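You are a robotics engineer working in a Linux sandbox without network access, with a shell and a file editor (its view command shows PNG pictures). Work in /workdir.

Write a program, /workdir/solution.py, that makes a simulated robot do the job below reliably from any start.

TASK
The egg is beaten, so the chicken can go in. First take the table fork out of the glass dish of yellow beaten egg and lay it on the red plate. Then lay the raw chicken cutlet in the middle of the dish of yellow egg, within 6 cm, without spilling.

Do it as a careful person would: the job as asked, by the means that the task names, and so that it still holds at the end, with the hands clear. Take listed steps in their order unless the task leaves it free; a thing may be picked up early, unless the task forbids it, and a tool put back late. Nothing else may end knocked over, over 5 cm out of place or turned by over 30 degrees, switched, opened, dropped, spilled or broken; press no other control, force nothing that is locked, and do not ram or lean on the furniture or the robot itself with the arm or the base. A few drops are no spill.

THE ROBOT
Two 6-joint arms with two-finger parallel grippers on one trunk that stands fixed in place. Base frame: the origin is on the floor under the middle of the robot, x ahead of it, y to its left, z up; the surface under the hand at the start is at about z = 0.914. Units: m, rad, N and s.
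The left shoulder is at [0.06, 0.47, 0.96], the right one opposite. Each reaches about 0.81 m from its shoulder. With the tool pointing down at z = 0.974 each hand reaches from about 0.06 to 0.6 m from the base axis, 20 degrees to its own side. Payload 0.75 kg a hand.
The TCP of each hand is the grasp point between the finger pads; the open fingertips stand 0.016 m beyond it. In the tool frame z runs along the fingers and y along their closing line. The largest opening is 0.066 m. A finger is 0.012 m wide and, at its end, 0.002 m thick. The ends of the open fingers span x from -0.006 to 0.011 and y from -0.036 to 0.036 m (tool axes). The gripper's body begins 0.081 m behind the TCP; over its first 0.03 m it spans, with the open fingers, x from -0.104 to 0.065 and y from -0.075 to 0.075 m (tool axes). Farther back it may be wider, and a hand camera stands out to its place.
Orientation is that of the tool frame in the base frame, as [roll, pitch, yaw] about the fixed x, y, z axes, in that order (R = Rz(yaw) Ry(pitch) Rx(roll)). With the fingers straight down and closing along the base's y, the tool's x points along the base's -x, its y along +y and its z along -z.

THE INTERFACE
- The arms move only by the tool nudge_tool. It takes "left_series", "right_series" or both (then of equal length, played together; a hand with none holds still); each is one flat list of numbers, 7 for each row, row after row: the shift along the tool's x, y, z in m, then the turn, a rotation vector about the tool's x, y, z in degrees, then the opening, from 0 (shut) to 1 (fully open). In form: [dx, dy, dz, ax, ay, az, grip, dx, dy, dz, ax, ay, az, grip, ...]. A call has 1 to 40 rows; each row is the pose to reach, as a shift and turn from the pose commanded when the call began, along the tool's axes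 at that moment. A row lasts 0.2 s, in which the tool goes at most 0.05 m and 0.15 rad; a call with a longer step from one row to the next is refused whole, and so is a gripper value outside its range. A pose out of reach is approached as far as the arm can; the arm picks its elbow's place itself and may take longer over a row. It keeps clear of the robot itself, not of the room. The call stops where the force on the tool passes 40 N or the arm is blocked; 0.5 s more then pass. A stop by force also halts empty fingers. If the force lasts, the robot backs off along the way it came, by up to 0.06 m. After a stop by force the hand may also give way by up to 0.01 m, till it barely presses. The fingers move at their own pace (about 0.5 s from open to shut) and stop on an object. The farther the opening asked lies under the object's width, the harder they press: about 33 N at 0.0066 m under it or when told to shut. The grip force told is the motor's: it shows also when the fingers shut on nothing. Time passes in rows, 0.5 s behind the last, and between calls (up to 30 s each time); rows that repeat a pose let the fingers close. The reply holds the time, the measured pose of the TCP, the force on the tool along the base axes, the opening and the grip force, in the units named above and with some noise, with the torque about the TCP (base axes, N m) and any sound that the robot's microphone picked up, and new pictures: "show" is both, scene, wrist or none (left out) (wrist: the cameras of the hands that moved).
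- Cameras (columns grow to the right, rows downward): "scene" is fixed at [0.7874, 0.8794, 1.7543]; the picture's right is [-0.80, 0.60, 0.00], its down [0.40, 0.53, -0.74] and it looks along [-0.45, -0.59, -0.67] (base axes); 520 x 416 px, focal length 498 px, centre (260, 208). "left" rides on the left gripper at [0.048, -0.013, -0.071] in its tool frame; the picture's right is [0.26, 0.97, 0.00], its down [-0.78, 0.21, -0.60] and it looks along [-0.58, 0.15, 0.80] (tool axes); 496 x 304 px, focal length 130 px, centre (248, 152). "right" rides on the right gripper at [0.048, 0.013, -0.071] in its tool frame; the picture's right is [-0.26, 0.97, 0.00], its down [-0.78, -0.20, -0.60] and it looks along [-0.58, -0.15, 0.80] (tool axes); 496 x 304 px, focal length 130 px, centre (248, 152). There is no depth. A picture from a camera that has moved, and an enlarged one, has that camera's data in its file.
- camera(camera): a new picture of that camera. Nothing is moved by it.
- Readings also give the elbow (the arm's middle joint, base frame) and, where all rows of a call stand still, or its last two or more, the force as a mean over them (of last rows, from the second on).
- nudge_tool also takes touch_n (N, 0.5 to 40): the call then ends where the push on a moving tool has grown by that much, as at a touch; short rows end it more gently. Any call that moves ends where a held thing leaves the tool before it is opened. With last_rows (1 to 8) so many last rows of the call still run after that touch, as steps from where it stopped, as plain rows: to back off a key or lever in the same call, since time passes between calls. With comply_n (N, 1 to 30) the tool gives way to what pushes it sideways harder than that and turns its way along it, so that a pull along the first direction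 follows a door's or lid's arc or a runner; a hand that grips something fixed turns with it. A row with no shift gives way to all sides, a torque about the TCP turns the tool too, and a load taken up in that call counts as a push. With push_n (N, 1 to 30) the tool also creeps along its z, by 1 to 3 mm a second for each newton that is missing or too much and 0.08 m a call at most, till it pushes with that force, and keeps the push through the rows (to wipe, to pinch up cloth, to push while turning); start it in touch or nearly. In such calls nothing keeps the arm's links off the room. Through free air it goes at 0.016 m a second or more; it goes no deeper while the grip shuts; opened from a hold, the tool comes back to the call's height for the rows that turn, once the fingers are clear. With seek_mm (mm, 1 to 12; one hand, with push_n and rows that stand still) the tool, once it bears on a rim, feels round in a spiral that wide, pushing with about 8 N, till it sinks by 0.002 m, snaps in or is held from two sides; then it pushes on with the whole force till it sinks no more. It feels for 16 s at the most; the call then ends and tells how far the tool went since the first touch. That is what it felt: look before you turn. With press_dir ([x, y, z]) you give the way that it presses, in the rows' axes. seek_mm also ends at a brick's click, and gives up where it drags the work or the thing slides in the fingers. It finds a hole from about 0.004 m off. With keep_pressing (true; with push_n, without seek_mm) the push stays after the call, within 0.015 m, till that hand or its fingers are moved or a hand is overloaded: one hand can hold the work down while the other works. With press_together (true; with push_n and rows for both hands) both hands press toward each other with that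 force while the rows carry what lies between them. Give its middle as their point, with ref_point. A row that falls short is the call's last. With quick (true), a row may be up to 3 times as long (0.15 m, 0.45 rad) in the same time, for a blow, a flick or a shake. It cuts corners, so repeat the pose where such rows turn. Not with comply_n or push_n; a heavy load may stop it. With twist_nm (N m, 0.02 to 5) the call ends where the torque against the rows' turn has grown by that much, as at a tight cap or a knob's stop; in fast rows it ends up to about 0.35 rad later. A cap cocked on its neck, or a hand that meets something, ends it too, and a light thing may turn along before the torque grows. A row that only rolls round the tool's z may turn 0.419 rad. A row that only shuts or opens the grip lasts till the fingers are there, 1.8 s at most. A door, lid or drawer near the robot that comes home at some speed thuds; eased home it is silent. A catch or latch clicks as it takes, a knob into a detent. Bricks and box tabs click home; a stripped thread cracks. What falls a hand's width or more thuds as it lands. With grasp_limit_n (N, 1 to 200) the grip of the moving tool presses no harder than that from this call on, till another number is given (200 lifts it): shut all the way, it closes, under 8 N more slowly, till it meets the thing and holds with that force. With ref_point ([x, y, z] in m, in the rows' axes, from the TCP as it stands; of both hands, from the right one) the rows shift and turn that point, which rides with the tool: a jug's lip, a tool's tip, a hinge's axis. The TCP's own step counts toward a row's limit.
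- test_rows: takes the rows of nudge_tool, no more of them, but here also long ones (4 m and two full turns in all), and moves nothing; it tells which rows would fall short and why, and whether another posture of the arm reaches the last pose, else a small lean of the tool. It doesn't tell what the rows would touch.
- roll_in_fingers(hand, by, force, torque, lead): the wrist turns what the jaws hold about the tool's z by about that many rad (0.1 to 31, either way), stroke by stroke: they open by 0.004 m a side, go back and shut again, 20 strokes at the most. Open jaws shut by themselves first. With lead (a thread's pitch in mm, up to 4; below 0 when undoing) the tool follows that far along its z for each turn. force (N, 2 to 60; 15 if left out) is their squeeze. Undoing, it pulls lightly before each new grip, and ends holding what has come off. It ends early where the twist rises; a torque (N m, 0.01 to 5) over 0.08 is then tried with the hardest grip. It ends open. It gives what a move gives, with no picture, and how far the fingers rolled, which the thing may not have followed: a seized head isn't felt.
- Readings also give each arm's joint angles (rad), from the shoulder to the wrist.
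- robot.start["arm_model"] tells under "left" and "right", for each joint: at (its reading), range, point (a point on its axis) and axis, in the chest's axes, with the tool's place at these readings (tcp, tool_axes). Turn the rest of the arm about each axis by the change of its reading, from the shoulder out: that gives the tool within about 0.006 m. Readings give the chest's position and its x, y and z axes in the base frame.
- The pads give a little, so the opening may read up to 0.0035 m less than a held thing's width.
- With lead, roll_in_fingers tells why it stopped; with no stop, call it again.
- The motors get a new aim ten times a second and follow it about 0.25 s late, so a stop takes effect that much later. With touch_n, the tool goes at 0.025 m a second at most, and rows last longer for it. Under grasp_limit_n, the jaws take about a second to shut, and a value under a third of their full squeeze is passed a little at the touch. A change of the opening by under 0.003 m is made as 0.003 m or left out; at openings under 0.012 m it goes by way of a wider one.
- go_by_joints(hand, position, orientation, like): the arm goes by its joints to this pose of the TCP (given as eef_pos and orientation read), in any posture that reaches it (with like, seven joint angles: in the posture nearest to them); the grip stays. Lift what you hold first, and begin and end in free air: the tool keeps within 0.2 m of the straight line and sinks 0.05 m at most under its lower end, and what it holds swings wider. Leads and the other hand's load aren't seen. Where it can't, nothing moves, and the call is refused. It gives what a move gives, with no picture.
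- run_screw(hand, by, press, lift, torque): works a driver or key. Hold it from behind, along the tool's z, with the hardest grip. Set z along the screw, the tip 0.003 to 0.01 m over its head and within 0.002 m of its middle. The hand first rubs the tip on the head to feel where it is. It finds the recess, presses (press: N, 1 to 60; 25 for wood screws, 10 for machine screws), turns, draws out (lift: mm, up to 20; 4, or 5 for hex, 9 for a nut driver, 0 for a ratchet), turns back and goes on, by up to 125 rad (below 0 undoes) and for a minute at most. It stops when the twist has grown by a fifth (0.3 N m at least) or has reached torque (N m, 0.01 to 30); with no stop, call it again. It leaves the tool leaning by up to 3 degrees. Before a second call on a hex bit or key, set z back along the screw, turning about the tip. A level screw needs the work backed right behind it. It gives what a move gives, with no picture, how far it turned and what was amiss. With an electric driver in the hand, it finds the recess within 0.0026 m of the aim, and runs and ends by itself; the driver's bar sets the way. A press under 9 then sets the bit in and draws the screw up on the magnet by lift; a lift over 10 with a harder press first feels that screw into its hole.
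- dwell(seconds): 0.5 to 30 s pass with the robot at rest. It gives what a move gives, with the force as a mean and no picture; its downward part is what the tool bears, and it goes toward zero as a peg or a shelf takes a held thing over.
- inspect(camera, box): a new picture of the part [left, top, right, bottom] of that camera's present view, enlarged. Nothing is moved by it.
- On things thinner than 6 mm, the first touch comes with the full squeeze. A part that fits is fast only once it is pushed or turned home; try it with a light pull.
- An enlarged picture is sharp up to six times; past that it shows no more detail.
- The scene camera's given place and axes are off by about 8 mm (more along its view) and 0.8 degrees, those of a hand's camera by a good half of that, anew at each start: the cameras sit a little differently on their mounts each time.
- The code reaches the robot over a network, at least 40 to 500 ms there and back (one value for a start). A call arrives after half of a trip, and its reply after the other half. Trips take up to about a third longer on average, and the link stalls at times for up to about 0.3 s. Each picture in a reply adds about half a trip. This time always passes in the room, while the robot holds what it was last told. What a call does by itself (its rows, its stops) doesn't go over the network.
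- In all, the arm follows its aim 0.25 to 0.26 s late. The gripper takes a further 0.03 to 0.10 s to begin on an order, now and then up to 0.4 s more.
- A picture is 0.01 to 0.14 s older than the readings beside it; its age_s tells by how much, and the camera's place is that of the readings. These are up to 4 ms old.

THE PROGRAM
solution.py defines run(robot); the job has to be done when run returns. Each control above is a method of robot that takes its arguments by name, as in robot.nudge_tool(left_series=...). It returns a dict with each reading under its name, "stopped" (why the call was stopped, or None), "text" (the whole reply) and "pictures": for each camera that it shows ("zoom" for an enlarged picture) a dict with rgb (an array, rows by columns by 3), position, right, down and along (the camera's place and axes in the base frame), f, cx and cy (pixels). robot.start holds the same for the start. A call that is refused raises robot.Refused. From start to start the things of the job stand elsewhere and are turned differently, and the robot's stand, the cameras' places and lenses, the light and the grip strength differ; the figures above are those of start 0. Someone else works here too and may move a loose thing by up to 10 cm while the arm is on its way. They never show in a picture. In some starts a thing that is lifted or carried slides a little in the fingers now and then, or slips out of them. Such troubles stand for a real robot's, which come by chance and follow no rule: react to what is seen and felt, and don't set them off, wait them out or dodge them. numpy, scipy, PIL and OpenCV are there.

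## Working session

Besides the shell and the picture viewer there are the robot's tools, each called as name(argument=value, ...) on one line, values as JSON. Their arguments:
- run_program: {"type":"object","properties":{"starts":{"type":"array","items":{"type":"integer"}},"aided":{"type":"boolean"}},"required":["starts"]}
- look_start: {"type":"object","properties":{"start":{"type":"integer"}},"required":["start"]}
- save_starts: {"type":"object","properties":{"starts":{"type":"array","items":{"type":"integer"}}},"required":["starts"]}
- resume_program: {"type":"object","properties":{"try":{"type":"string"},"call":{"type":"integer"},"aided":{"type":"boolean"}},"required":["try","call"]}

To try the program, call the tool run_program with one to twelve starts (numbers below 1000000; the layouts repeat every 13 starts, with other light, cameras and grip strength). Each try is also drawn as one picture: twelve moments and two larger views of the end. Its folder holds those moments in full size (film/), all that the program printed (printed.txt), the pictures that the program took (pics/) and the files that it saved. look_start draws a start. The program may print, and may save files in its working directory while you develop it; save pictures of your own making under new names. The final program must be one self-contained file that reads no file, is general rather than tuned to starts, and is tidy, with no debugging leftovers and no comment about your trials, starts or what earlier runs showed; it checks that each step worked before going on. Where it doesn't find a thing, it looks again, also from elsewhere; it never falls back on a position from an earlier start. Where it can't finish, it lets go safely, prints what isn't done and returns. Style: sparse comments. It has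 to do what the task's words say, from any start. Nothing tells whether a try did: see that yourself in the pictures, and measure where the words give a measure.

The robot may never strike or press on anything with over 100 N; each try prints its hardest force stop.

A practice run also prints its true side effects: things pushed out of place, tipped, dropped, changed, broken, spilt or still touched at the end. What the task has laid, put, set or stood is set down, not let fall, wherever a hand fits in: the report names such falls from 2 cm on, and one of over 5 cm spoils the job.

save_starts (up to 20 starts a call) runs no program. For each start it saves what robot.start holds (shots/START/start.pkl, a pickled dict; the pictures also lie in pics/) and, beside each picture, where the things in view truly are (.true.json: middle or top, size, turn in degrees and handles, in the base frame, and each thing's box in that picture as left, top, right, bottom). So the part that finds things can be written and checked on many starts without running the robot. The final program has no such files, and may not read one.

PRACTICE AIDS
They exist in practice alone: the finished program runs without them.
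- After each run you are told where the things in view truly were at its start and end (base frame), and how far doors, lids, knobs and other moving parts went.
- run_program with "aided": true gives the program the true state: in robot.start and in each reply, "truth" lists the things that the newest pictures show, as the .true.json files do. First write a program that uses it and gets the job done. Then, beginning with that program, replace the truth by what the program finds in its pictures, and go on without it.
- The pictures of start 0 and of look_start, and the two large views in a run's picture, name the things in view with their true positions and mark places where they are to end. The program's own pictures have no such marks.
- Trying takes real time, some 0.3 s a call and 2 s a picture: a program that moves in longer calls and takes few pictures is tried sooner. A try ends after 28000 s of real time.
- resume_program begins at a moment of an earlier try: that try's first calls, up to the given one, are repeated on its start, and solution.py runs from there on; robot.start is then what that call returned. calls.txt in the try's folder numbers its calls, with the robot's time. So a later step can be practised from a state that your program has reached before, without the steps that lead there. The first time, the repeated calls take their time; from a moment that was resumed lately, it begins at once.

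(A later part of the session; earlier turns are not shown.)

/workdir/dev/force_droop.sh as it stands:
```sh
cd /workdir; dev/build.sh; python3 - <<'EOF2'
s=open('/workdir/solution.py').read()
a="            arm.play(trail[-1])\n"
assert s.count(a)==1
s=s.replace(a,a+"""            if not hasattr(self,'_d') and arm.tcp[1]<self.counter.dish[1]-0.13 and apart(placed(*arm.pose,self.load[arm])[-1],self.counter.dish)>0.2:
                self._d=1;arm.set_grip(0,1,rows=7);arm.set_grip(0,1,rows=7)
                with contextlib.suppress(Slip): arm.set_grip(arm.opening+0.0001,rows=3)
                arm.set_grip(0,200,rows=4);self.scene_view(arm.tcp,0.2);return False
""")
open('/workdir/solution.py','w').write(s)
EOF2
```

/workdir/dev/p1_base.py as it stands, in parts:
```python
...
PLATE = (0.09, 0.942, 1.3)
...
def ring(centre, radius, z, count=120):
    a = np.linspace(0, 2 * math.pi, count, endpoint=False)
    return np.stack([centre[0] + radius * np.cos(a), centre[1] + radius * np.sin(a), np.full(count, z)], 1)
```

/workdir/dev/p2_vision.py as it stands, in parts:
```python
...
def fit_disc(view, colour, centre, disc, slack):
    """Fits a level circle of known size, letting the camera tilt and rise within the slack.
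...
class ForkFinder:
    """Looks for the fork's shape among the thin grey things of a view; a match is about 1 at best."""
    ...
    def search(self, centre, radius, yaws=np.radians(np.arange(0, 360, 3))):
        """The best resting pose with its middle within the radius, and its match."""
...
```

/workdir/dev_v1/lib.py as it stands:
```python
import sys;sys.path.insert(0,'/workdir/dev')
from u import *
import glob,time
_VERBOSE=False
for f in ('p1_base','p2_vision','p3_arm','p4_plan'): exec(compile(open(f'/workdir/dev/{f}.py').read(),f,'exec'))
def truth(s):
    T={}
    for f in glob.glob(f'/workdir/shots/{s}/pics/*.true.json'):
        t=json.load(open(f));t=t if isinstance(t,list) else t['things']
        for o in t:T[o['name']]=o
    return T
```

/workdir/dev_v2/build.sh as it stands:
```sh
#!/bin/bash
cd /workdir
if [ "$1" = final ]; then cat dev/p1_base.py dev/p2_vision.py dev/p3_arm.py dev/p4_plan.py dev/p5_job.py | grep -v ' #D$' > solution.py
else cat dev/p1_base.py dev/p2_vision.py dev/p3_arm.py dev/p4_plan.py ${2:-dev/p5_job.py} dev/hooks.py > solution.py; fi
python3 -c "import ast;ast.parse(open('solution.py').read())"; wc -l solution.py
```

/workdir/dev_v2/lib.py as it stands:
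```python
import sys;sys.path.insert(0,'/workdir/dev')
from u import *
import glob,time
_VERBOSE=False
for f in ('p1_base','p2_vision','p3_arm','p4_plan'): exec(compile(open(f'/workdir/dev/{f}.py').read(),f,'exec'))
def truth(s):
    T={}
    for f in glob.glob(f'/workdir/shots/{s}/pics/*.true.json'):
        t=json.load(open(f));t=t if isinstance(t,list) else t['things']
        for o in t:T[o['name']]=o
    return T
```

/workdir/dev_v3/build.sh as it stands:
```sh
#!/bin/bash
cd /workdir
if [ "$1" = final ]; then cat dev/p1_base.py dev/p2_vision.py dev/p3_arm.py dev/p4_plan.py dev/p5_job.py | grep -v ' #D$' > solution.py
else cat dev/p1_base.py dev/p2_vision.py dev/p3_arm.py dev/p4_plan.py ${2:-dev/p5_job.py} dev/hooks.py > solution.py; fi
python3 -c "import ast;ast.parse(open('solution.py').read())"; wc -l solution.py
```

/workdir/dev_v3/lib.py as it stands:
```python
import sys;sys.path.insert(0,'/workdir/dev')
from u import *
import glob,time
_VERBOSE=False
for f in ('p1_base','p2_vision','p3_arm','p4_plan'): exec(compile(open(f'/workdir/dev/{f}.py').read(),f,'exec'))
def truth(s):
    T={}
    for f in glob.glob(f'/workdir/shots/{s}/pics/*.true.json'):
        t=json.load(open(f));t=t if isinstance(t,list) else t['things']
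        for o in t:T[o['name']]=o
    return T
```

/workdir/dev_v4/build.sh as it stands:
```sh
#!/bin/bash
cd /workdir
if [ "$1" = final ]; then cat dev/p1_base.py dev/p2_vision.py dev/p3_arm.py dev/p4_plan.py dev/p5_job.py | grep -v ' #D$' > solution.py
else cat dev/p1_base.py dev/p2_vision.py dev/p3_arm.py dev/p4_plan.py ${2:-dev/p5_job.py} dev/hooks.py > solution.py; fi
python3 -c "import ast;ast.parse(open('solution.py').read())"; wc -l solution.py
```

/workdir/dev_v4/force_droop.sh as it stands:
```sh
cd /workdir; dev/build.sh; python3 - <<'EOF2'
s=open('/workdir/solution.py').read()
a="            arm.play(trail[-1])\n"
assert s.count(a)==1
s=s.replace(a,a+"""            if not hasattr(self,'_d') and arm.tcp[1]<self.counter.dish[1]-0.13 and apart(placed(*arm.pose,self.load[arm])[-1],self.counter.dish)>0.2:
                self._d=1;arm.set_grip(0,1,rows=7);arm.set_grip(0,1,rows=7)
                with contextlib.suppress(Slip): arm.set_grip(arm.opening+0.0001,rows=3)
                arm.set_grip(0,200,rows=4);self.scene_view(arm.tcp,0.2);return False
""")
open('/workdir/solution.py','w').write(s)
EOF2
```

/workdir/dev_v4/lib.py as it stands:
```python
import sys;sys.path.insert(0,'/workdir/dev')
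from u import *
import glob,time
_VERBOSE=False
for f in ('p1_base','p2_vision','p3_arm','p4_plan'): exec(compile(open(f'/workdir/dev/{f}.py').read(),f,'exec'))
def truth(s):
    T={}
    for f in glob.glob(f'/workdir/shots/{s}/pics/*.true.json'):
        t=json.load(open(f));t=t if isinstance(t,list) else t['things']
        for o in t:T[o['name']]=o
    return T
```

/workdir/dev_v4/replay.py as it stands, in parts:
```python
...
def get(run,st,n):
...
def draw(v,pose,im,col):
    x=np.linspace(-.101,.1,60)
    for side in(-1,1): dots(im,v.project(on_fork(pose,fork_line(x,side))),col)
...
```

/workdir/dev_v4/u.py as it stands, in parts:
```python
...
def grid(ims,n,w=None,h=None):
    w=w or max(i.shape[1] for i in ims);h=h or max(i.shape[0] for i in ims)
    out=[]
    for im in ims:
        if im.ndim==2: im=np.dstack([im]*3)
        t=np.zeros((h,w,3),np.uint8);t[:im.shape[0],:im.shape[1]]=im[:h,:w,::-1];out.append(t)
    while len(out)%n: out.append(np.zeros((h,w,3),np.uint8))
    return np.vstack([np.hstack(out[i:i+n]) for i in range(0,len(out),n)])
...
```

run_program(starts=[209], aided=true)

```text
start 209: the program ran to its end; ended at 119 s after 66 calls; force stops 0; side effects: none; picture: runs/037_start209/film.png
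truly, at the start (base frame, m): table fork middle [0.412, 0.394, 0.963], turned -92.0 degrees; red side plate middle [0.499, 0.004, 0.928], turned -2.0 degrees; chicken cutlet middle [0.357, 0.0, 0.921]; egg pie dish middle [0.366, 0.312, 0.94], turned -58.0 degrees; nozzle cap middle [0.336, 0.602, 1.096], turned -80.0 degrees; nozzle cap middle [0.395, 0.61, 1.041], turned -80.0 degrees; oil squeeze bottle middle [0.336, 0.602, 1.0], turned -80.0 degrees; vinegar squeeze bottle middle [0.395, 0.61, 0.972], turned -80.0 degrees; lid middle [0.354, 0.676, 1.109], turned -90.0 degrees; cayenne jar lid middle [0.559, 0.566, 1.014], turned -38.0 degrees; olive oil bottle middle [0.354, 0.676, 1.015], turned -90.0 degrees; cayenne pepper jar middle [0.559, 0.566, 0.966], turned -38.0 degrees
truly, at the end (base frame, m): table fork middle [0.474, 0.032, 0.935], turned -60.0 degrees; red side plate middle [0.5, 0.002, 0.928], turned -1.0 degrees; chicken cutlet middle [0.368, 0.306, 0.926]; egg pie dish middle [0.366, 0.312, 0.94], turned -58.0 degrees; nozzle cap middle [0.336, 0.602, 1.096], turned -80.0 degrees; lid middle [0.354, 0.676, 1.109], turned -90.0 degrees; oil squeeze bottle middle [0.336, 0.602, 1.0], turned -80.0 degrees; nozzle cap middle [0.395, 0.61, 1.041], turned -80.0 degrees; olive oil bottle middle [0.354, 0.676, 1.015], turned -90.0 degrees; vinegar squeeze bottle middle [0.395, 0.61, 0.972], turned -80.0 degrees; cayenne jar lid middle [0.559, 0.566, 1.014], turned -38.0 degrees; cayenne pepper jar middle [0.559, 0.566, 0.966], turned -38.0 degrees
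truly, parts that move: utensil unit top drawer slides from 0 (shut) to 460 (open) mm: 0 at the start, 0 to 0 on the way, 0 at the end
```

```bash
cd /workdir && cat dev/sum.py; ls runs/037_start209; cat runs/037_start209/dbg.txt | cut -c1-220; cat runs/037_start209/printed.txt
```

```text
import sys,glob,re
for run in sorted(glob.glob(f'/workdir/runs/{int(sys.argv[1]):03d}_start*'),key=lambda r:int(r.split('start')[1])):
    if len(sys.argv)>2 and run.split('start')[1] not in sys.argv[2:]: continue
    print('==',run.split('/')[-1])
    for l in open(run+'/dbg.txt'):
        if re.search(r'\] (sight (dish|plate) True.*scene|survey|cutlet plan|lifted|find_cutlet)',l): continue
        print(l.rstrip()[:175])
calls.txt
dbg.txt
film
film.png
log.pkl
pics
printed.txt
solution.py
[3 5s] sight dish True dish_err [4. 9.] scene
[3 5s] sight plate True plate_err [3. 8.] scene
[3 5s] survey dish_err [4. 9.] plate_err [3. 8.] cutlet_err [2. 6.]
[6 8s] sight dish True dish_err [ 3. 10.] scene
[6 8s] sight dish True dish_err [3. 2.] left tilt [-0.4 -1.7] mm 0.90
[7 8s] sight plate True plate_err [2. 0.] scene
[9 11s] sight dish True dish_err [3. 2.] scene
[9 11s] find_fork [0.4138 0.3976 0.9621 4.6698 0.3539 0.1829] 0.64 | fork [0.412, 0.394, 0.963] -1.606 21
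[9 11s] plan 0 0.4 hold [-0.0774 -0.     -0.0008] beta 20 flip 0
[11 20s] sight dish False dish_err [3. 2.] left tilt [-0.4 -1.7] mm 0.90
[11 20s] sight_fork [0.4107 0.3941 0.9632 4.6571 0.3608 0.1387] 1.04 seen 1.00 | fork [0.412, 0.394, 0.963] -1.606 21
[11 20s] plan 0 -0.6 hold [-0.0774 -0.     -0.0008] beta 20 flip 0
[14 24s] at grasp [0.4147 0.4667 0.9897] [0.4146 0.4656 0.9872] | fork [0.412, 0.394, 0.963] -1.606 21 F [3.2, 1.2, 7.5]
[15 26s] shut 0.0129 | fork [0.411, 0.394, 0.962] -1.606 21
[18 30s] lay [0.4912 0.0327 0.9479 5.0615 0.0404 0.    ] 0.3
[30 44s] sight plate True plate_err [-1.  5.] left tilt [-1.2 -0.6] mm 0.90
[30 44s] lay [0.4834 0.0347 0.9479 5.236  0.0404 0.    ] -1.0
[34 50s] at lay [0.4448 0.1017 0.9541] [0.4436 0.1017 0.9558] 0.0 | fork [0.476, 0.03, 0.955] -1.012 93 F [3.1, -2.6, 5.7]
[40 65s] sight dish True dish_err [3. 2.] scene
[40 65s] sight plate True plate_err [3. 0.] scene
[40 65s] survey dish_err [3. 2.] plate_err [3. 0.] cutlet_err [ 2. -1.]
[42 70s] sight plate True plate_err [-1.  2.] left tilt [-1.1 -1.3] mm 0.90
[42 70s] rolled_fork [0.4756 0.0337 0.9351 5.2168 0.0844 3.124 ] 0.40 | fork [0.474, 0.032, 0.935] -1.047 176
[44 78s] find_cutlet cutlet_err [ 1. -1.]
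[44 78s] cutlet plan left 0.6 [-55.   0. -20.  -0.]
[46 83s] sight_cutlet cutlet_err [5. 3.]
[46 83s] cutlet plan left 0.5 [-55.   0. -15.   0.]
[49 86s] at cutlet [0.3545 0.0094 0.9317] [0.3545 0.0084 0.932 ] | fork [0.474, 0.032, 0.935] -1.047 176 F [2.3, -4.2, 6.8]
[51 91s] fold 0.0342 2.1 [0.3544 0.0082 0.9316]
[55 100s] sight dish True dish_err [2. 2.] left tilt [-0.8 -1.7] mm 0.90
[58 104s] at egg [0.366  0.316  0.9409] [0.3649 0.3155 0.9426] 0.0275 | fork [0.474, 0.032, 0.935] -1.047 176 F [1.5, -1.3, 7.4]
[64 114s] sight dish True dish_err [3. 3.] scene
[64 114s] sight plate True plate_err [3. 0.] scene
[64 114s] survey dish_err [3. 3.] plate_err [3. 0.] cutlet_err [-4.  8.]
[65 114s] sight plate True plate_err [2. 1.] scene
[65 114s] find_fork [0.4732 0.0344 0.9349 5.2156 0.0864 3.1974] 0.70 | fork [0.474, 0.032, 0.935] -1.047 176
[66 114s] sight dish True dish_err [3. 3.] scene
[66 114s] find_cutlet cutlet_err [ 4. -1.]
```

View /workdir/runs/037_start209/film.png

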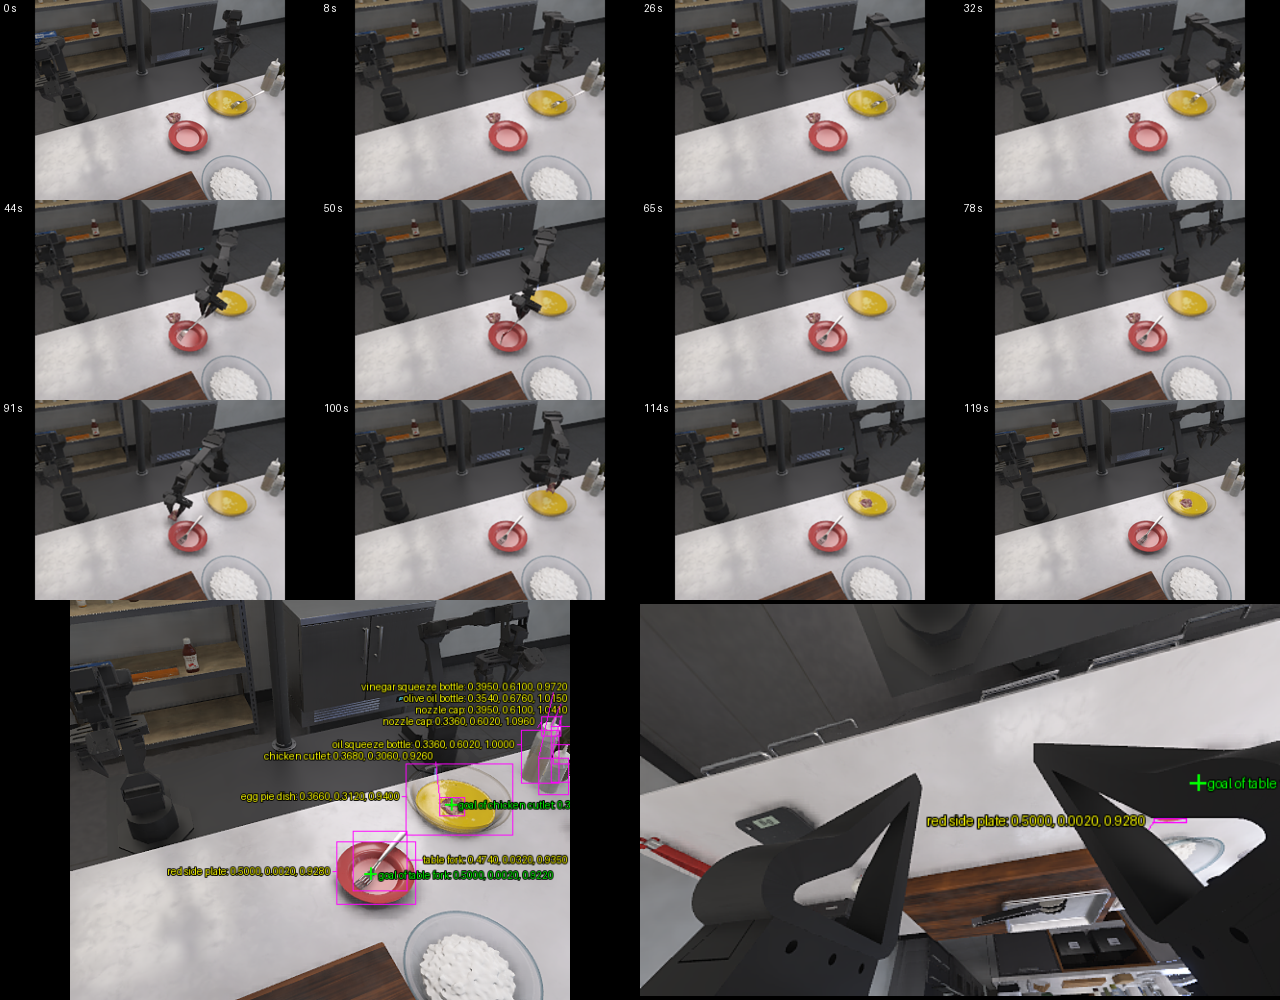

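```bash
cd /workdir && bash dev/force_droop.sh
```

```text
1421 solution.py
```

run_program(starts=[158,165,156,163], aided=true)

```text
start 158: the program ran to its end; ended at 159 s after 85 calls; force stops 0; side effects: none; picture: runs/038_start158/film.png
truly, at the start (base frame, m): table fork middle [0.399, 0.265, 0.963], turned 146.0 degrees; red side plate middle [0.496, -0.026, 0.928], turned -143.0 degrees; chicken cutlet middle [0.357, 0.05, 0.921]; egg pie dish middle [0.353, 0.347, 0.94], turned -180.0 degrees; nozzle cap middle [0.336, 0.652, 1.096], turned -80.0 degrees; nozzle cap middle [0.395, 0.66, 1.041], turned -80.0 degrees; oil squeeze bottle middle [0.336, 0.652, 1.0], turned -80.0 degrees; cayenne jar lid middle [0.559, 0.616, 1.014], turned -38.0 degrees; vinegar squeeze bottle middle [0.395, 0.66, 0.972], turned -80.0 degrees; cayenne pepper jar middle [0.559, 0.616, 0.966], turned -38.0 degrees; lid middle [0.354, 0.726, 1.109], turned -90.0 degrees; olive oil bottle middle [0.354, 0.726, 1.015], turned -90.0 degrees
truly, at the end (base frame, m): table fork middle [0.474, 0.001, 0.942], turned -80.0 degrees; red side plate middle [0.497, -0.041, 0.928], turned -139.0 degrees; chicken cutlet middle [0.35, 0.339, 0.926]; egg pie dish middle [0.353, 0.347, 0.94], turned 180.0 degrees; nozzle cap middle [0.336, 0.652, 1.096], turned -80.0 degrees; oil squeeze bottle middle [0.336, 0.652, 1.0], turned -80.0 degrees; nozzle cap middle [0.395, 0.66, 1.041], turned -80.0 degrees; lid middle [0.354, 0.726, 1.109], turned -90.0 degrees; vinegar squeeze bottle middle [0.395, 0.66, 0.972], turned -80.0 degrees; olive oil bottle middle [0.354, 0.726, 1.015], turned -90.0 degrees; cayenne jar lid middle [0.559, 0.616, 1.014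], turned -38.0 degrees; cayenne pepper jar middle [0.559, 0.616, 0.966], turned -38.0 degrees

start 165: the program ran to its end; ended at 283 s after 128 calls; force stops 0; side effects: none; picture: runs/038_start165/film.png
truly, at the start (base frame, m): table fork middle [0.304, 0.172, 0.963], turned 48.0 degrees; red side plate middle [0.496, -0.171, 0.928], turned 92.0 degrees; chicken cutlet middle [0.357, -0.05, 0.921]; egg pie dish middle [0.392, 0.206, 0.94], turned 82.0 degrees
truly, at the end (base frame, m): table fork middle [0.448, -0.172, 0.943], turned -6.0 degrees; red side plate middle [0.496, -0.171, 0.928], turned 92.0 degrees; chicken cutlet middle [0.395, 0.201, 0.926]; egg pie dish middle [0.392, 0.206, 0.94], turned 82.0 degrees; oil squeeze bottle middle [0.336, 0.552, 1.0], turned -80.0 degrees; olive oil bottle middle [0.354, 0.626, 1.015], turned -90.0 degrees; vinegar squeeze bottle middle [0.395, 0.56, 0.972], turned -80.0 degrees; cayenne jar lid middle [0.559, 0.516, 1.014], turned -38.0 degrees; cayenne pepper jar middle [0.559, 0.516, 0.966], turned -38.0 degrees
truly, parts that move: utensil unit top drawer slides from 0 (shut) to 460 (open) mm: 0 at the start, 0 to 0 on the way, 0 at the end

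start 156: the program ran to its end; ended at 268 s after 147 calls; force stops 0; side effects: none; picture: runs/038_start156/film.png
truly, at the start (base frame, m): table fork middle [0.438, 0.202, 0.963], turned 165.0 degrees; red side plate middle [0.49, -0.17, 0.928], turned -107.0 degrees; chicken cutlet middle [0.357, -0.05, 0.921]; egg pie dish middle [0.367, 0.265, 0.94], turned -161.0 degrees; lid middle [0.354, 0.626, 1.109], turned -90.0 degrees; nozzle cap middle [0.336, 0.552, 1.096], turned -80.0 degrees; olive oil bottle middle [0.354, 0.626, 1.015], turned -90.0 degrees; oil squeeze bottle middle [0.336, 0.552, 1.0], turned -80.0 degrees; nozzle cap middle [0.395, 0.56, 1.041], turned -80.0 degrees; vinegar squeeze bottle middle [0.395, 0.56, 0.972], turned -80.0 degrees; cayenne jar lid middle [0.559, 0.516, 1.014], turned -38.0 degrees; cayenne pepper jar middle [0.559, 0.516, 0.966], turned -38.0 degrees
truly, at the end (base frame, m): table fork middle [0.503, -0.147, 0.948], turned -114.0 degrees; red side plate middle [0.49, -0.17, 0.928], turned -107.0 degrees; chicken cutlet middle [0.373, 0.258, 0.926]; egg pie dish middle [0.37, 0.263, 0.94], turned -165.0 degrees; nozzle cap middle [0.336, 0.552, 1.096], turned -80.0 degrees; lid middle [0.354, 0.626, 1.109], turned -90.0 degrees; oil squeeze bottle middle [0.336, 0.552, 1.0], turned -80.0 degrees; nozzle cap middle [0.395, 0.56, 1.041], turned -80.0 degrees; olive oil bottle middle [0.354, 0.626, 1.015], turned -90.0 degrees; vinegar squeeze bottle middle [0.395, 0.56, 0.972], turned -80.0 degrees; cayenne jar lid middle [0.559, 0.516, 1.014], turned -38.0 degrees; cayenne pepper jar middle [0.559, 0.516, 0.966], turned -38.0 degrees
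truly, parts that move: utensil unit top drawer slides from 0 (shut) to 460 (open) mm: 0 at the start, 0 to 0 on the way, 0 at the end

start 163: the program ran to its end; ended at 186 s after 105 calls; force stops 0; side effects: none; picture: runs/038_start163/film.png
truly, at the start (base frame, m): table fork middle [0.354, 0.284, 0.963], turned 49.0 degrees; red side plate middle [0.539, -0.006, 0.928], turned 97.0 degrees; chicken cutlet middle [0.357, 0.05, 0.921]; egg pie dish middle [0.442, 0.319, 0.94], turned 83.0 degrees; nozzle cap middle [0.336, 0.652, 1.096], turned -80.0 degrees; oil squeeze bottle middle [0.336, 0.652, 1.0], turned -80.0 degrees; nozzle cap middle [0.395, 0.66, 1.041], turned -80.0 degrees; vinegar squeeze bottle middle [0.395, 0.66, 0.972], turned -80.0 degrees; cayenne jar lid middle [0.559, 0.616, 1.014], turned -38.0 degrees
truly, at the end (base frame, m): table fork middle [0.519, 0.022, 0.947], turned -53.0 degrees; red side plate middle [0.539, -0.006, 0.928], turned 97.0 degrees; chicken cutlet middle [0.447, 0.31, 0.926]; egg pie dish middle [0.442, 0.319, 0.94], turned 83.0 degrees; nozzle cap middle [0.336, 0.652, 1.096], turned -80.0 degrees; oil squeeze bottle middle [0.336, 0.652, 1.0], turned -80.0 degrees; nozzle cap middle [0.395, 0.66, 1.041], turned -80.0 degrees; lid middle [0.354, 0.726, 1.109], turned -90.0 degrees; vinegar squeeze bottle middle [0.395, 0.66, 0.972], turned -80.0 degrees; olive oil bottle middle [0.354, 0.726, 1.015], turned -90.0 degrees; cayenne jar lid middle [0.559, 0.616, 1.014], turned -38.0 degrees; cayenne pepper jar middle [0.559, 0.616, 0.966], turned -38.0 degrees
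```

```bash
cd /workdir && python3 dev/sum.py 38 | grep -v 'sight dish\|sight plate' | cut -c1-160; for s in 158 165 156 163; do echo $s; cat runs/038_start$s/printed.txt; done
```

```text
== 038_start156
[9 17s] find_fork [ 0.4403  0.1932  0.9638  2.9185  0.3882 -0.0454] 0.69 | fork [0.438, 0.202, 0.963] 2.880 21
[9 17s] plan 0 7.5 hold [-0.075  -0.     -0.0007] beta -15 flip 0
[12 31s] sight_fork [0.4335 0.2032 0.9603 2.9088 0.3625 0.1425] 0.75 seen 1.00 | fork [0.438, 0.202, 0.963] 2.880 21
[12 31s] plan 0 6.6 hold [-0.075  -0.     -0.0007] beta -15 flip 0
[15 36s] at grasp [0.502  0.187  0.9862] [0.5036 0.1893 0.9818] | fork [0.438, 0.202, 0.963] 2.880 21 F [1.7, -2.4, 6.6]
[16 37s] shut 0.0127 | fork [0.438, 0.204, 0.962] 2.897 20
[17 39s] slid_fork 0.0132 32.9 leg 2 | fork [0.442, 0.205, 0.978] 2.880 27
[21 44s] back_fork 0.013 | fork [0.438, 0.207, 0.962] 2.880 20
[23 47s] slid_fork 0.0135 33.3 leg 3 | fork [0.446, 0.208, 1.005] 2.862 37
[27 53s] back_fork 0.0135 | fork [0.436, 0.211, 0.962] 2.845 20
[30 57s] lay [0.4368 0.3022 0.9583 4.1888 0.3165 0.    ] 7.4
[34 65s] lay [0.4368 0.3022 0.9583 4.1888 0.3165 0.    ] 6.2
[38 71s] at lay [0.4726 0.3641 0.9849] [0.4735 0.3652 0.9824] 0.0138 | fork [0.438, 0.304, 0.963] -2.129 21 F [2.4, -2.5, 3.2]
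[46 86s] find_fork [ 0.4361  0.3002  0.954   4.1207  0.2982 -0.081 ] 0.66 | fork [0.43, 0.295, 0.957] -2.147 17
[46 86s] plan 0 3.9 hold [-0.0805  0.      0.0047] beta 40 flip 0
[48 95s] sight_fork [0.4326 0.2973 0.9564 4.1496 0.3244 0.0869] 1.18 seen 1.00 | fork [0.43, 0.295, 0.957] -2.147 17
[48 95s] plan 0 1.9 hold [-0.0792 -0.      0.0004] beta 40 flip 0
[51 101s] at grasp [0.4726 0.3607 0.9821] [0.4727 0.3616 0.9836] | fork [0.426, 0.291, 0.955] -2.129 16 F [10.6, 1.8, 16.9]
[52 102s] shut 0.0154 | fork [0.421, 0.283, 0.954] -2.147 15
[55 106s] lay [ 0.4801 -0.1459  0.9479  5.0615  0.0404  0.    ] 2.1
[68 125s] slid_fork 0.0 22.6 leg 12 | fork [0.461, 0.053, 0.922] -1.623 1
[71 130s] lay [ 0.4801 -0.1459  0.9479  5.0615  0.0404  0.    ] 0.8
[79 142s] lay [ 0.4791 -0.1394  0.9479  5.0615  0.0404  0.    ] 0.1
[84 149s] at lay [ 0.452  -0.065   0.9566] [ 0.4523 -0.064   0.9536] 0.0 | fork [0.461, 0.053, 0.922] -1.623 1 F [2.1, -2.0, 5.1]
[92 164s] rolled_fork [ 0.4422 -0.0888  0.9418  4.2748 -0.2171  1.5421] 0.19 | fork [0.461, 0.053, 0.922] -1.623 1
[94 172s] find_fork [ 0.478   0.0163  0.9365  4.8447 -0.1566 -0.1096] 0.24 | fork [0.461, 0.053, 0.922] -1.623 1
[95 172s] find_fork [ 0.4616  0.0474  0.9223  4.6667 -0.0034 -0.1982] 0.39 | fork [0.461, 0.053, 0.922] -1.623 1
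[95 172s] plan 1 3.5 hold [0.0263 0.     0.0082] beta -35 flip 1
[97 186s] sight_fork [ 0.4607  0.0501  0.9215  4.705  -0.0221  0.0484] 0.56 seen 0.89 | fork [0.461, 0.053, 0.922] -1.623 1
[97 186s] plan 1 2.8 hold [0.0264 0.     0.0085] beta -35 flip 1
[101 191s] at grasp [0.4605 0.0222 0.9306] [0.4606 0.0217 0.926 ] | fork [0.461, 0.053, 0.922] -1.623 1 F [19.8, 19.3, 1.7]
[102 193s] shut 0.0065 | fork [0.462, 0.053, 0.922] -1.623 1
[105 197s] lay [ 0.5001 -0.1455  0.9479  4.3633  0.0404  0.    ] 0.0
[113 205s] lay [ 0.4999 -0.1457  0.9479  4.3633  0.0404  0.    ] -1.0
[117 211s] at lay [ 0.4907 -0.1708  0.9593] [ 0.49   -0.1702  0.9587] 0.0073 | fork [0.502, -0.147, 0.951] -1.990 1 F [-0.7, -1.3, 4.1]
[124 222s] find_fork [ 0.5005 -0.1485  0.947   4.2744  0.0581  0.1873] 0.63 | fork [0.503, -0.147, 0.948] -1.990 1
[127 231s] sight_cutlet cutlet_err [-1. -1.]
[130 234s] at cutlet [ 0.3464 -0.0438  0.9316] [ 0.3475 -0.0415  0.9316] | fork [0.503, -0.147, 0.948] -1.990 1 F [1.9, -3.7, 14.7]
[132 239s] fold 0.0343 2.6 [ 0.3477 -0.0416  0.9319]
[139 254s] at egg [0.366  0.2666 0.9422] [0.3674 0.2685 0.9437] 0.0265 | fork [0.503, -0.147, 0.948] -1.990 1 F [0.7, 0.5, 6.0]
[146 263s] find_fork [ 0.5005 -0.1483  0.9471  4.2738  0.057   0.1799] 0.63 | fork [0.503, -0.147, 0.948] -1.990 1
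== 038_start158
[9 12s] find_fork [ 0.3974  0.2486  0.9616  2.5375  0.3537 -0.0548] 0.95 | fork [0.399, 0.265, 0.963] 2.548 21
[9 12s] plan 0 3.0 hold [-0.078   0.     -0.0011] beta 30 flip 1
[11 19s] sight_fork [0.4014 0.2608 0.9618 2.4763 0.3605 0.064 ] 0.58 seen 0.67 | fork [0.399, 0.265, 0.963] 2.548 21
[11 19s] plan 0 1.9 hold [-0.078  -0.     -0.0011] beta 30 flip 1
[14 24s] at grasp [0.4592 0.2155 0.9883] [0.4608 0.2153 0.9871] | fork [0.399, 0.265, 0.963] 2.548 21 F [18.1, -10.4, 4.5]
[15 26s] shut 0.0126 | fork [0.4, 0.267, 0.962] 2.548 21
[18 30s] lay [ 0.4903 -0.0118  0.9479  4.8869  0.0404  0.    ] 1.4
[36 63s] slid_fork 0.0 31.0 leg 17 | fork [0.406, 0.125, 0.987] -1.466 85
[39 68s] lay [ 0.4903 -0.0118  0.9479  4.8869  0.0404  0.    ] -0.4
[45 74s] lay [0.4827 0.0108 0.9479 4.8869 0.0404 0.    ] -0.6
[50 83s] at lay [0.4691 0.0876 0.9584] [0.4701 0.0887 0.9584] 0.0 | fork [0.475, 0.001, 0.943] -1.396 90 F [3.0, 0.8, 7.2]
[58 99s] rolled_fork [ 0.4539 -0.0189  0.9455  4.7313  0.0414  1.7669] 0.29 | fork [0.474, 0.001, 0.942] -1.396 102
[62 112s] sight_cutlet cutlet_err [ -3. -12.]
[65 116s] at cutlet [0.3478 0.0425 0.9316] [0.3474 0.0415 0.9388] | fork [0.474, 0.001, 0.942] -1.396 102 F [2.1, -1.0, 17.0]
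  [67] l 4 [0.3483, 0.0414, 0.9395] [-0.5, -0.1, -0.4] 0.0341 2.9 stopped in row 4 (left hand): the held thing left the tool; the commanded pose is now the meas
[67 121s] fold 0.0341 2.9 [0.3483 0.0414 0.9395]
[75 135s] at egg [0.3483 0.3348 0.9409] [0.3483 0.3355 0.9486] 0.0232 | fork [0.474, 0.001, 0.942] -1.396 102 F [1.1, 1.5, 5.8]
[83 150s] rolled_fork [ 0.4543 -0.0214  0.9454  4.7403  0.0621  1.7499] 0.40 | fork [0.474, 0.001, 0.942] -1.396 102
== 038_start163
[9 16s] find_fork [ 0.3573  0.2866  0.9621  0.908   0.3563 -0.0021] 0.56 | fork [0.354, 0.284, 0.963] 0.855 21
[9 16s] plan 0 1.0 hold [-0.0774 -0.     -0.0008] beta 20 flip 0
[11 24s] sight_fork [0.3563 0.2925 0.9649 0.8941 0.3434 0.0689] 0.97 seen 1.00 | fork [0.354, 0.284, 0.963] 0.855 21
[11 24s] plan 0 -0.0 hold [-0.0774 -0.     -0.0008] beta 20 flip 0
[14 28s] at grasp [0.3105 0.2354 0.9901] [0.3095 0.2351 0.9871] | fork [0.354, 0.284, 0.963] 0.855 21 F [1.6, -2.2, 7.1]
[15 30s] shut 0.0125 | fork [0.355, 0.284, 0.963] 0.855 21
[18 34s] lay [0.5254 0.0113 0.9479 5.5851 0.0404 0.    ] 0.8
[31 52s] slid_fork 0.0 25.8 leg 12 | fork [0.45, 0.117, 0.922] -0.035 1
[35 58s] lay [0.5254 0.0113 0.9479 5.5851 0.0404 0.    ] -0.5
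[41 65s] lay [0.5273 0.0243 0.9479 5.4105 0.0404 0.    ] -0.7
[46 74s] at lay [0.4776 0.0835 0.9541] [0.4794 0.0846 0.9575] 0.0 | fork [0.45, 0.117, 0.922] -0.035 1 F [4.3, -3.7, 5.8]
[54 88s] rolled_fork [ 0.482   0.1244  0.9178  3.0889 -0.0791  3.0833] 0.18 | fork [0.45, 0.117, 0.922] -0.035 1
[56 97s] find_fork [ 0.4571  0.1165  0.9223  6.258  -0.0036  0.25  ] 0.54 | fork [0.45, 0.117, 0.922] -0.035 1
[56 97s] plan 0 4.4 hold [ 0.0027 -0.      0.0082] beta 35 flip 0
[58 105s] sight_fork [0.463  0.1197 0.9224 6.2984 0.0156 0.0031] 0.32 seen 0.78 | fork [0.45, 0.117, 0.922] -0.035 1
[58 105s] plan 0 3.4 hold [ 0.0026 -0.      0.0083] beta 35 flip 0
[61 110s] at grasp [0.4621 0.1197 0.9306] [0.4631 0.1188 0.9331] | fork [0.45, 0.117, 0.922] -0.035 1 F [-5.4, 2.9, 10.3]
[62 112s] shut 0.0065 | fork [0.45, 0.113, 0.922] -0.035 1
[65 116s] lay [0.5227 0.0226 0.9449 5.4105 0.0667 0.    ] 1.7
[71 124s] lay [0.5253 0.0174 0.9479 5.4105 0.0404 0.    ] -0.1
[75 130s] at lay [0.5271 0.0152 0.96  ] [0.5276 0.0158 0.957 ] 0.0068 | fork [0.52, 0.022, 0.951] -0.908 1 F [15.4, -13.3, 0.0]
[82 141s] find_fork [ 0.526   0.0225  0.9482  5.3537  0.0428 -0.0651] 1.01 | fork [0.519, 0.022, 0.947] -0.925 2
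[85 151s] sight_cutlet cutlet_err [7. 2.]
[88 155s] at cutlet [0.3572 0.0566 0.9316] [0.3558 0.0567 0.9337] | fork [0.519, 0.022, 0.947] -0.925 2 F [2.3, -5.6, 6.9]
  [90] l 4 [0.3577, 0.057, 0.9336] [3.1, -3.8, 1.6] 0.0331 2.8 stopped in row 2 (left hand): the held thing left the tool; the commanded pose is now the measure
[90 160s] fold 0.0331 2.8 [0.3577 0.057  0.9336]
[97 172s] at egg [0.4447 0.3208 0.9409] [0.445  0.319  0.9434] 0.0255 | fork [0.519, 0.022, 0.947] -0.925 2 F [3.5, -0.7, 7.2]
[104 181s] find_fork [ 0.526   0.0225  0.9472  5.3543  0.0486 -0.0609] 0.94 | fork [0.519, 0.022, 0.947] -0.925 2
== 038_start165
[9 21s] find_fork [0.3077 0.1692 0.962  0.8268 0.345  0.0317] 0.58 | fork [0.304, 0.172, 0.963] 0.838 21
[9 21s] plan 0 2.7 hold [-0.0788 -0.     -0.0018] beta 45 flip 0
[11 31s] sight_fork [0.3035 0.17   0.965  0.8657 0.3589 0.038 ] 0.87 seen 1.00 | fork [0.304, 0.172, 0.963] 0.838 21
[11 31s] plan 0 1.7 hold [-0.0788 -0.     -0.0018] beta 45 flip 0
[14 38s] at grasp [0.2552 0.1133 0.9911] [0.2558 0.1132 0.9879] | fork [0.304, 0.172, 0.963] 0.838 21 F [0.9, -2.8, 6.1]
[15 40s] shut 0.0127 | fork [0.305, 0.173, 0.962] 0.838 21
[18 45s] slid_fork 0.0133 23.6 leg 4 | fork [0.303, 0.171, 1.03] 0.838 27
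[22 52s] back_fork 0.013 | fork [0.304, 0.174, 0.963] 0.855 20
[25 56s] lay [ 0.4924 -0.1412  0.9479  5.0615  0.0404  0.    ] 1.8
[38 78s] slid_fork 0.0 15.1 leg 12 | fork [0.372, 0.022, 0.922] -0.192 1
[42 84s] lay [ 0.4924 -0.1412  0.9479  5.0615  0.0404  0.    ] 0.2
[50 96s] lay [ 0.4884 -0.1435  0.9479  5.0615  0.0404  0.    ] -0.1
[55 105s] at lay [ 0.4614 -0.0694  0.9554] [ 0.4602 -0.0701  0.9551] 0.0 | fork [0.372, 0.022, 0.922] -0.192 1 F [-4.0, 5.1, 0.4]
[63 124s] rolled_fork [ 0.4223 -0.0949  0.9416  4.5511 -0.221   1.5153] 0.25 | fork [0.372, 0.022, 0.922] -0.192 1
[65 132s] find_fork [ 0.591  -0.1406  0.9259  2.2901 -0.1453  3.0672] 0.12 | fork [0.372, 0.022, 0.922] -0.192 1
[66 132s] find_fork [ 0.3744  0.0654  0.9632  3.2245  0.4132 -0.0084] 0.18 | fork [0.372, 0.022, 0.922] -0.192 1
[67 132s] find_fork [ 0.5225  0.2703  0.9572  5.0055 -0.4979  3.4515] 0.20 | fork [0.372, 0.022, 0.922] -0.192 1
[68 132s] find_fork [ 0.5132  0.2851  0.9572  5.1901 -0.502   3.497 ] 0.25 | fork [0.372, 0.022, 0.922] -0.192 1
[70 153s] find_fork [ 0.5089  0.1582  0.972   1.6455 -0.005   0.049 ] 0.08 | fork [0.372, 0.022, 0.922] -0.192 1
[73 164s] find_fork [ 0.418  -0.0367  0.932   5.4747 -0.1082 -0.0725] 0.07 | fork [0.372, 0.022, 0.922] -0.192 1
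[76 177s] find_fork [ 0.383   0.0169  0.922   6.1245  0.0032 -0.0267] 0.61 | fork [0.372, 0.022, 0.922] -0.192 1
[76 177s] plan 1 6.3 hold [-0.0767 -0.      0.0086] beta 10 flip 0
[79 191s] sight_fork [ 0.3666  0.032   0.924   6.132   0.0254 -0.0647] 0.51 seen 0.89 | fork [0.372, 0.022, 0.922] -0.192 1
[79 191s] plan 1 6.2 hold [-0.0778 -0.      0.0051] beta 25 flip 0
[83 198s] at grasp [0.3008 0.042  0.9311] [0.3014 0.0425 0.9334] | fork [0.372, 0.022, 0.922] -0.192 1 F [6.7, 27.4, 5.2]
[84 201s] shut 0.0133 | fork [0.373, 0.023, 0.922] -0.209 1
[87 205s] lay [ 0.4654 -0.1615  0.9479  0.      0.0404  0.    ] 0.0
[94 215s] lay [ 0.4626 -0.1603  0.9479  0.      0.0404  0.    ] -1.0
[98 222s] at lay [ 0.3851 -0.1603  0.9601] [ 0.3851 -0.1593  0.9593] 0.0143 | fork [0.454, -0.167, 0.955] -0.035 7 F [1.8, 5.3, 7.4]
[105 233s] find_fork [ 0.452  -0.1727  0.9432  6.2034  0.1396  0.0878] 0.89 | fork [0.448, -0.172, 0.943] -0.105 9
[108 244s] sight_cutlet cutlet_err [  3. -10.]
[111 247s] at cutlet [ 0.3507 -0.0518  0.9316] [ 0.3502 -0.0517  0.9346] | fork [0.448, -0.172, 0.943] -0.105 9 F [2.2, -4.7, 13.4]
  [113] l 4 [0.3507, -0.0523, 0.9353] [-0.4, -0.5, -0.2] 0.0338 2.5 stopped in row 1 (left hand): the held thing left the tool; the commanded pose is now the me
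[113 252s] fold 0.0338 2.5 [ 0.3507 -0.0523  0.9353]
[120 266s] at egg [0.3906 0.2056 0.9422] [0.39   0.2046 0.9457] 0.0264 | fork [0.448, -0.172, 0.943] -0.105 9 F [1.9, -0.4, 5.8]
[127 278s] find_fork [ 0.4521 -0.1727  0.9431  6.2007  0.1416  0.0771] 0.89 | fork [0.448, -0.172, 0.943] -0.105 9
158
165
156
163
```

```bash
cd /workdir && cat /tmp/e.py; cat dev/m.py; ls runs/038_start158/pics | tr '\n' ' '; cat dev/replay.py
```

```text
exec(open('/workdir/dev/replay.py').read().split("if __name__")[0])
ims=[]
def one(v,dish,plate,name,tp):
    for col,disc,c in((v.red,PLATE,plate),):
        g=spot_disc(v,col,disc);v.pivot=v.place
        fit=fit_disc(v,col,g if g is not None else c,disc,np.array([.001,.001,.012]) if v.place[2]>1.5 else np.array([.03,.03,.002]))
    sh=fit[0]-plate if fit else 0*plate
    plate=plate+sh;dish=dish+sh;t0=time.time()
    F=ForkFinder(v,dish,plate,ring(plate,.05,.95,4),1.57);p,m=F.search(plate+[-.01,.02],.135)
    im=v.rgb.copy();draw(v,p,im,(0,255,0));cv2.putText(im,f'{name} {m:.2f}',(3,14),0,.5,(0,255,0),1);ims.append(im)
    print(name,p-np.r_[sh,0,0,0,0],f'{m:.2f}',tp,[f'{q[5]:.1f}:{x:.2f}' for q,x in F.fits[::3]],f'{time.time()-t0:.1f}s')
for n in ('054','060'):
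    j=json.load(open(f'/workdir/runs/036_start209/pics/{n}_zoom.json'));j['rgb']=cv2.imread(f'/workdir/runs/036_start209/pics/{n}_zoom.png')[...,::-1].copy()
    if 'f' not in j: print(j.keys())
    v=View(j)
    if n=='060': v.hidden=cv2.dilate((v.rgb.max(-1)<60).astype(np.float32),np.ones((5,5)))
    one(v,np.array([.372,.301]),np.array([.509,-.01]),'209:'+n,'0.484 0.027 0.943 -49')
for s in ('34:158:57','34:158:59','34:158:66','34:158:68'):
    v,I,tp=get(*map(int,s.split(':')));one(v,np.array([.353,.347]),np.array([.499,-.046]) if s[-2:]>'60' else np.array([.497,-.04]),s,tp)
for s in ('34:156:128','34:156:89','34:161:87'):
    try: v,I,tp=get(*map(int,s.split(':')))
    except Exception as e: continue
    one(v,I['dish'],I['plate'],s,tp)
cv2.imwrite('/workdir/view/a.png',grid(ims,3))
import sys;sys.path.insert(0,'/workdir/dev')
from u import *
import glob
sel=sys.argv[3:];ims=[];sc=float(sys.argv[2])
cache={}
for s in sel:
    r,st,n=s.split(':');run=f'/workdir/runs/{int(r):03d}_start{st}'
    if run not in cache: cache={run:pickle.load(open(run+'/log.pkl','rb'))}
    for k,name,a,d in cache[run]:
        if k==int(n):
            for c,p in (d.get('pictures') or {}).items():
                im=cv2.resize(p['rgb'],None,fx=sc,fy=sc,interpolation=cv2.INTER_AREA);cv2.putText(im,s,(3,14),0,.5,(0,255,0),1);ims.append(im)
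print([i.shape for i in ims])
cv2.imwrite('/workdir/view/a.png',grid(ims,int(sys.argv[1])))
000_left.json 000_left.png 000_right.json 000_right.png 000_scene.json 000_scene.png 003_zoom.json 003_zoom.png 006_zoom.json 006_zoom.png 007_zoom.json 007_zoom.png 008_zoom.json 008_zoom.png 010_zoom.json 010_zoom.png 013_zoom.json 013_zoom.png 016_zoom.json 016_zoom.png 045_zoom.json 045_zoom.png 056_zoom.json 056_zoom.png 062_zoom.json 062_zoom.png 070_zoom.json 070_zoom.png 072_zoom.json 072_zoom.png 075_zoom.json 075_zoom.png 077_zoom.json 077_zoom.png 081_zoom.json 081_zoom.png 089_zoom.json 089_zoom.png 090_zoom.json 090_zoom.png 093_zoom.json 093_zoom.png 100_zoom.json 100_zoom.png 103_zoom.json 103_zoom.png 106_zoom.json 106_zoom.png exec(open('/workdir/dev/lib.py').read())
def get(run,st,n):
    L=pickle.load(open(f'/workdir/runs/{run:03d}_start{st}/log.pkl','rb'))
    start=pickle.load(open(f'/workdir/shots/{st%13 if st%13!=8 else 8}/start.pkl','rb'))
    rd={};pic=None;info=None;tr=None
    for k,name,a,d in L:
        if k>n: break
        if name=='dbg':
            if k==n: info=a if info is None or not a['text'].startswith(('TROUBLE',)) else info
            continue
        rd.update(d)
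        if d.get('truth'):
            t=d['truth']
            for o in (t if isinstance(t,list) else t['things']):
                if o['name']=='table fork': tr=o
        if k==n: pic=d['pictures']['zoom'];cam=a['camera']
    v=View(pic)
    if cam=='scene': v.place=v.place+info['shift']
    else:
        arm=Arm(None,dict(start),cam);arm.tilt,arm.mount=info['arms'][cam=='right']
        tcp,axes=arm.mounted(v);v.hidden=hand_mask(v,tcp,axes,rd[cam+'_opening']);v.pivot=tcp
    t=math.radians(tr['tilt']);up=t>1.57
    return v,info,np.array([*tr['centre'],math.radians(tr['yaw']),(t-math.pi) if up else t,math.pi*up])
def draw(v,pose,im,col):
    x=np.linspace(-.101,.1,60)
    for side in(-1,1): dots(im,v.project(on_fork(pose,fork_line(x,side))),col)
if __name__=='__main__':
    ims=[]
    for s in sys.argv[1:]:
        v,I,tp=get(*map(int,s.split(':')));im=v.rgb.copy()
        for dish,col in((I['dish'],(255,0,255)),(I['dish']+5,(0,255,0))):
            F=ForkFinder(v,I['dish'],I['plate'],on_fork(tp,SPINE));F.dish=dish
            p,m=F.search(tp,0.04,tp[3]+np.arange(-.3,.3,.04));draw(v,p,im,col)
            print(s,p,round(m,2),'true',tp,round(F.refine(tp*[1,1,1,1,-1,1])[1],2))
        ims.append(im)
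    cv2.imwrite('/workdir/view/a.png',grid(ims,3))
```

```bash
cd /workdir && export OMP_NUM_THREADS=1 OPENBLAS_NUM_THREADS=1 && cat > /tmp/f.py <<'EOF'
exec(open('/workdir/dev/replay.py').read().split("if __name__")[0])
ims=[]
for s in sys.argv[1:]:
    v,I,tp=get(*map(int,s.split(':')))
    v.pivot=v.pivot
    fit=fit_disc(v,v.red,I['plate'],PLATE,np.array([.02,.02,.001]))
    print(s,I['plate'],fit and fit[0],I['text'])
    F=ForkFinder(v,I['dish'],I['plate'],ring(tp,.05,.95,4),1.57)
    p,m=F.search(I['fork'],.09)
    im=v.rgb.copy();im=cv2.resize(im,None,fx=1,fy=1);draw(v,p,im,(0,255,0))
    tq=tp.copy();tq[4]=0;tq[5]=math.pi/2;draw(v,tq,im,(0,255,255))
    print(p,m,tp,[f'{q[5]:.1f}:{x:.2f}' for q,x in F.fits[::3]])
    ims+= [cv2.resize(v.rgb,None,fx=1.3,fy=1.3),cv2.resize(im,None,fx=1.3,fy=1.3)]
cv2.imwrite('/workdir/view/a.png',grid(ims,2))
EOF
python3 /tmp/f.py 38:158:58 38:158:83 38:165:63
```

```text
38:158:58 [ 0.4714 -0.0584] [ 0.4713 -0.0594] rolled_fork [ 0.4539 -0.0189  0.9455  4.7313  0.0414  1.7669] 0.29
[ 0.4532 -0.0198  0.9462  4.7269  0.0324  1.761 ] 0.29033479942977525 [ 0.474   0.001   0.942  -1.3963 -1.3614  3.1416] ['0.0:0.10', '3.1:0.09', '1.8:0.29', '4.9:0.23']
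38:158:83 [ 0.4706 -0.0626] [ 0.4709 -0.0626] rolled_fork [ 0.4543 -0.0214  0.9454  4.7403  0.0621  1.7499] 0.40
[ 0.4543 -0.0214  0.9455  4.7376  0.0597  1.7524] 0.39636892275884755 [ 0.474   0.001   0.942  -1.3963 -1.3614  3.1416] ['0.0:0.15', '3.1:0.21', '1.8:0.40', '4.9:0.29']
38:165:63 [ 0.4955 -0.1606] [ 0.4954 -0.1609] rolled_fork [ 0.4223 -0.0949  0.9416  4.5511 -0.221   1.5153] 0.25
[ 0.4208 -0.0951  0.942   4.6135 -0.2136  1.4327] 0.2052119366013111 [ 0.372   0.022   0.922  -0.192   0.0175  0.    ] ['0.1:0.15', '3.2:0.11', '1.4:0.20', '4.8:0.22']
```

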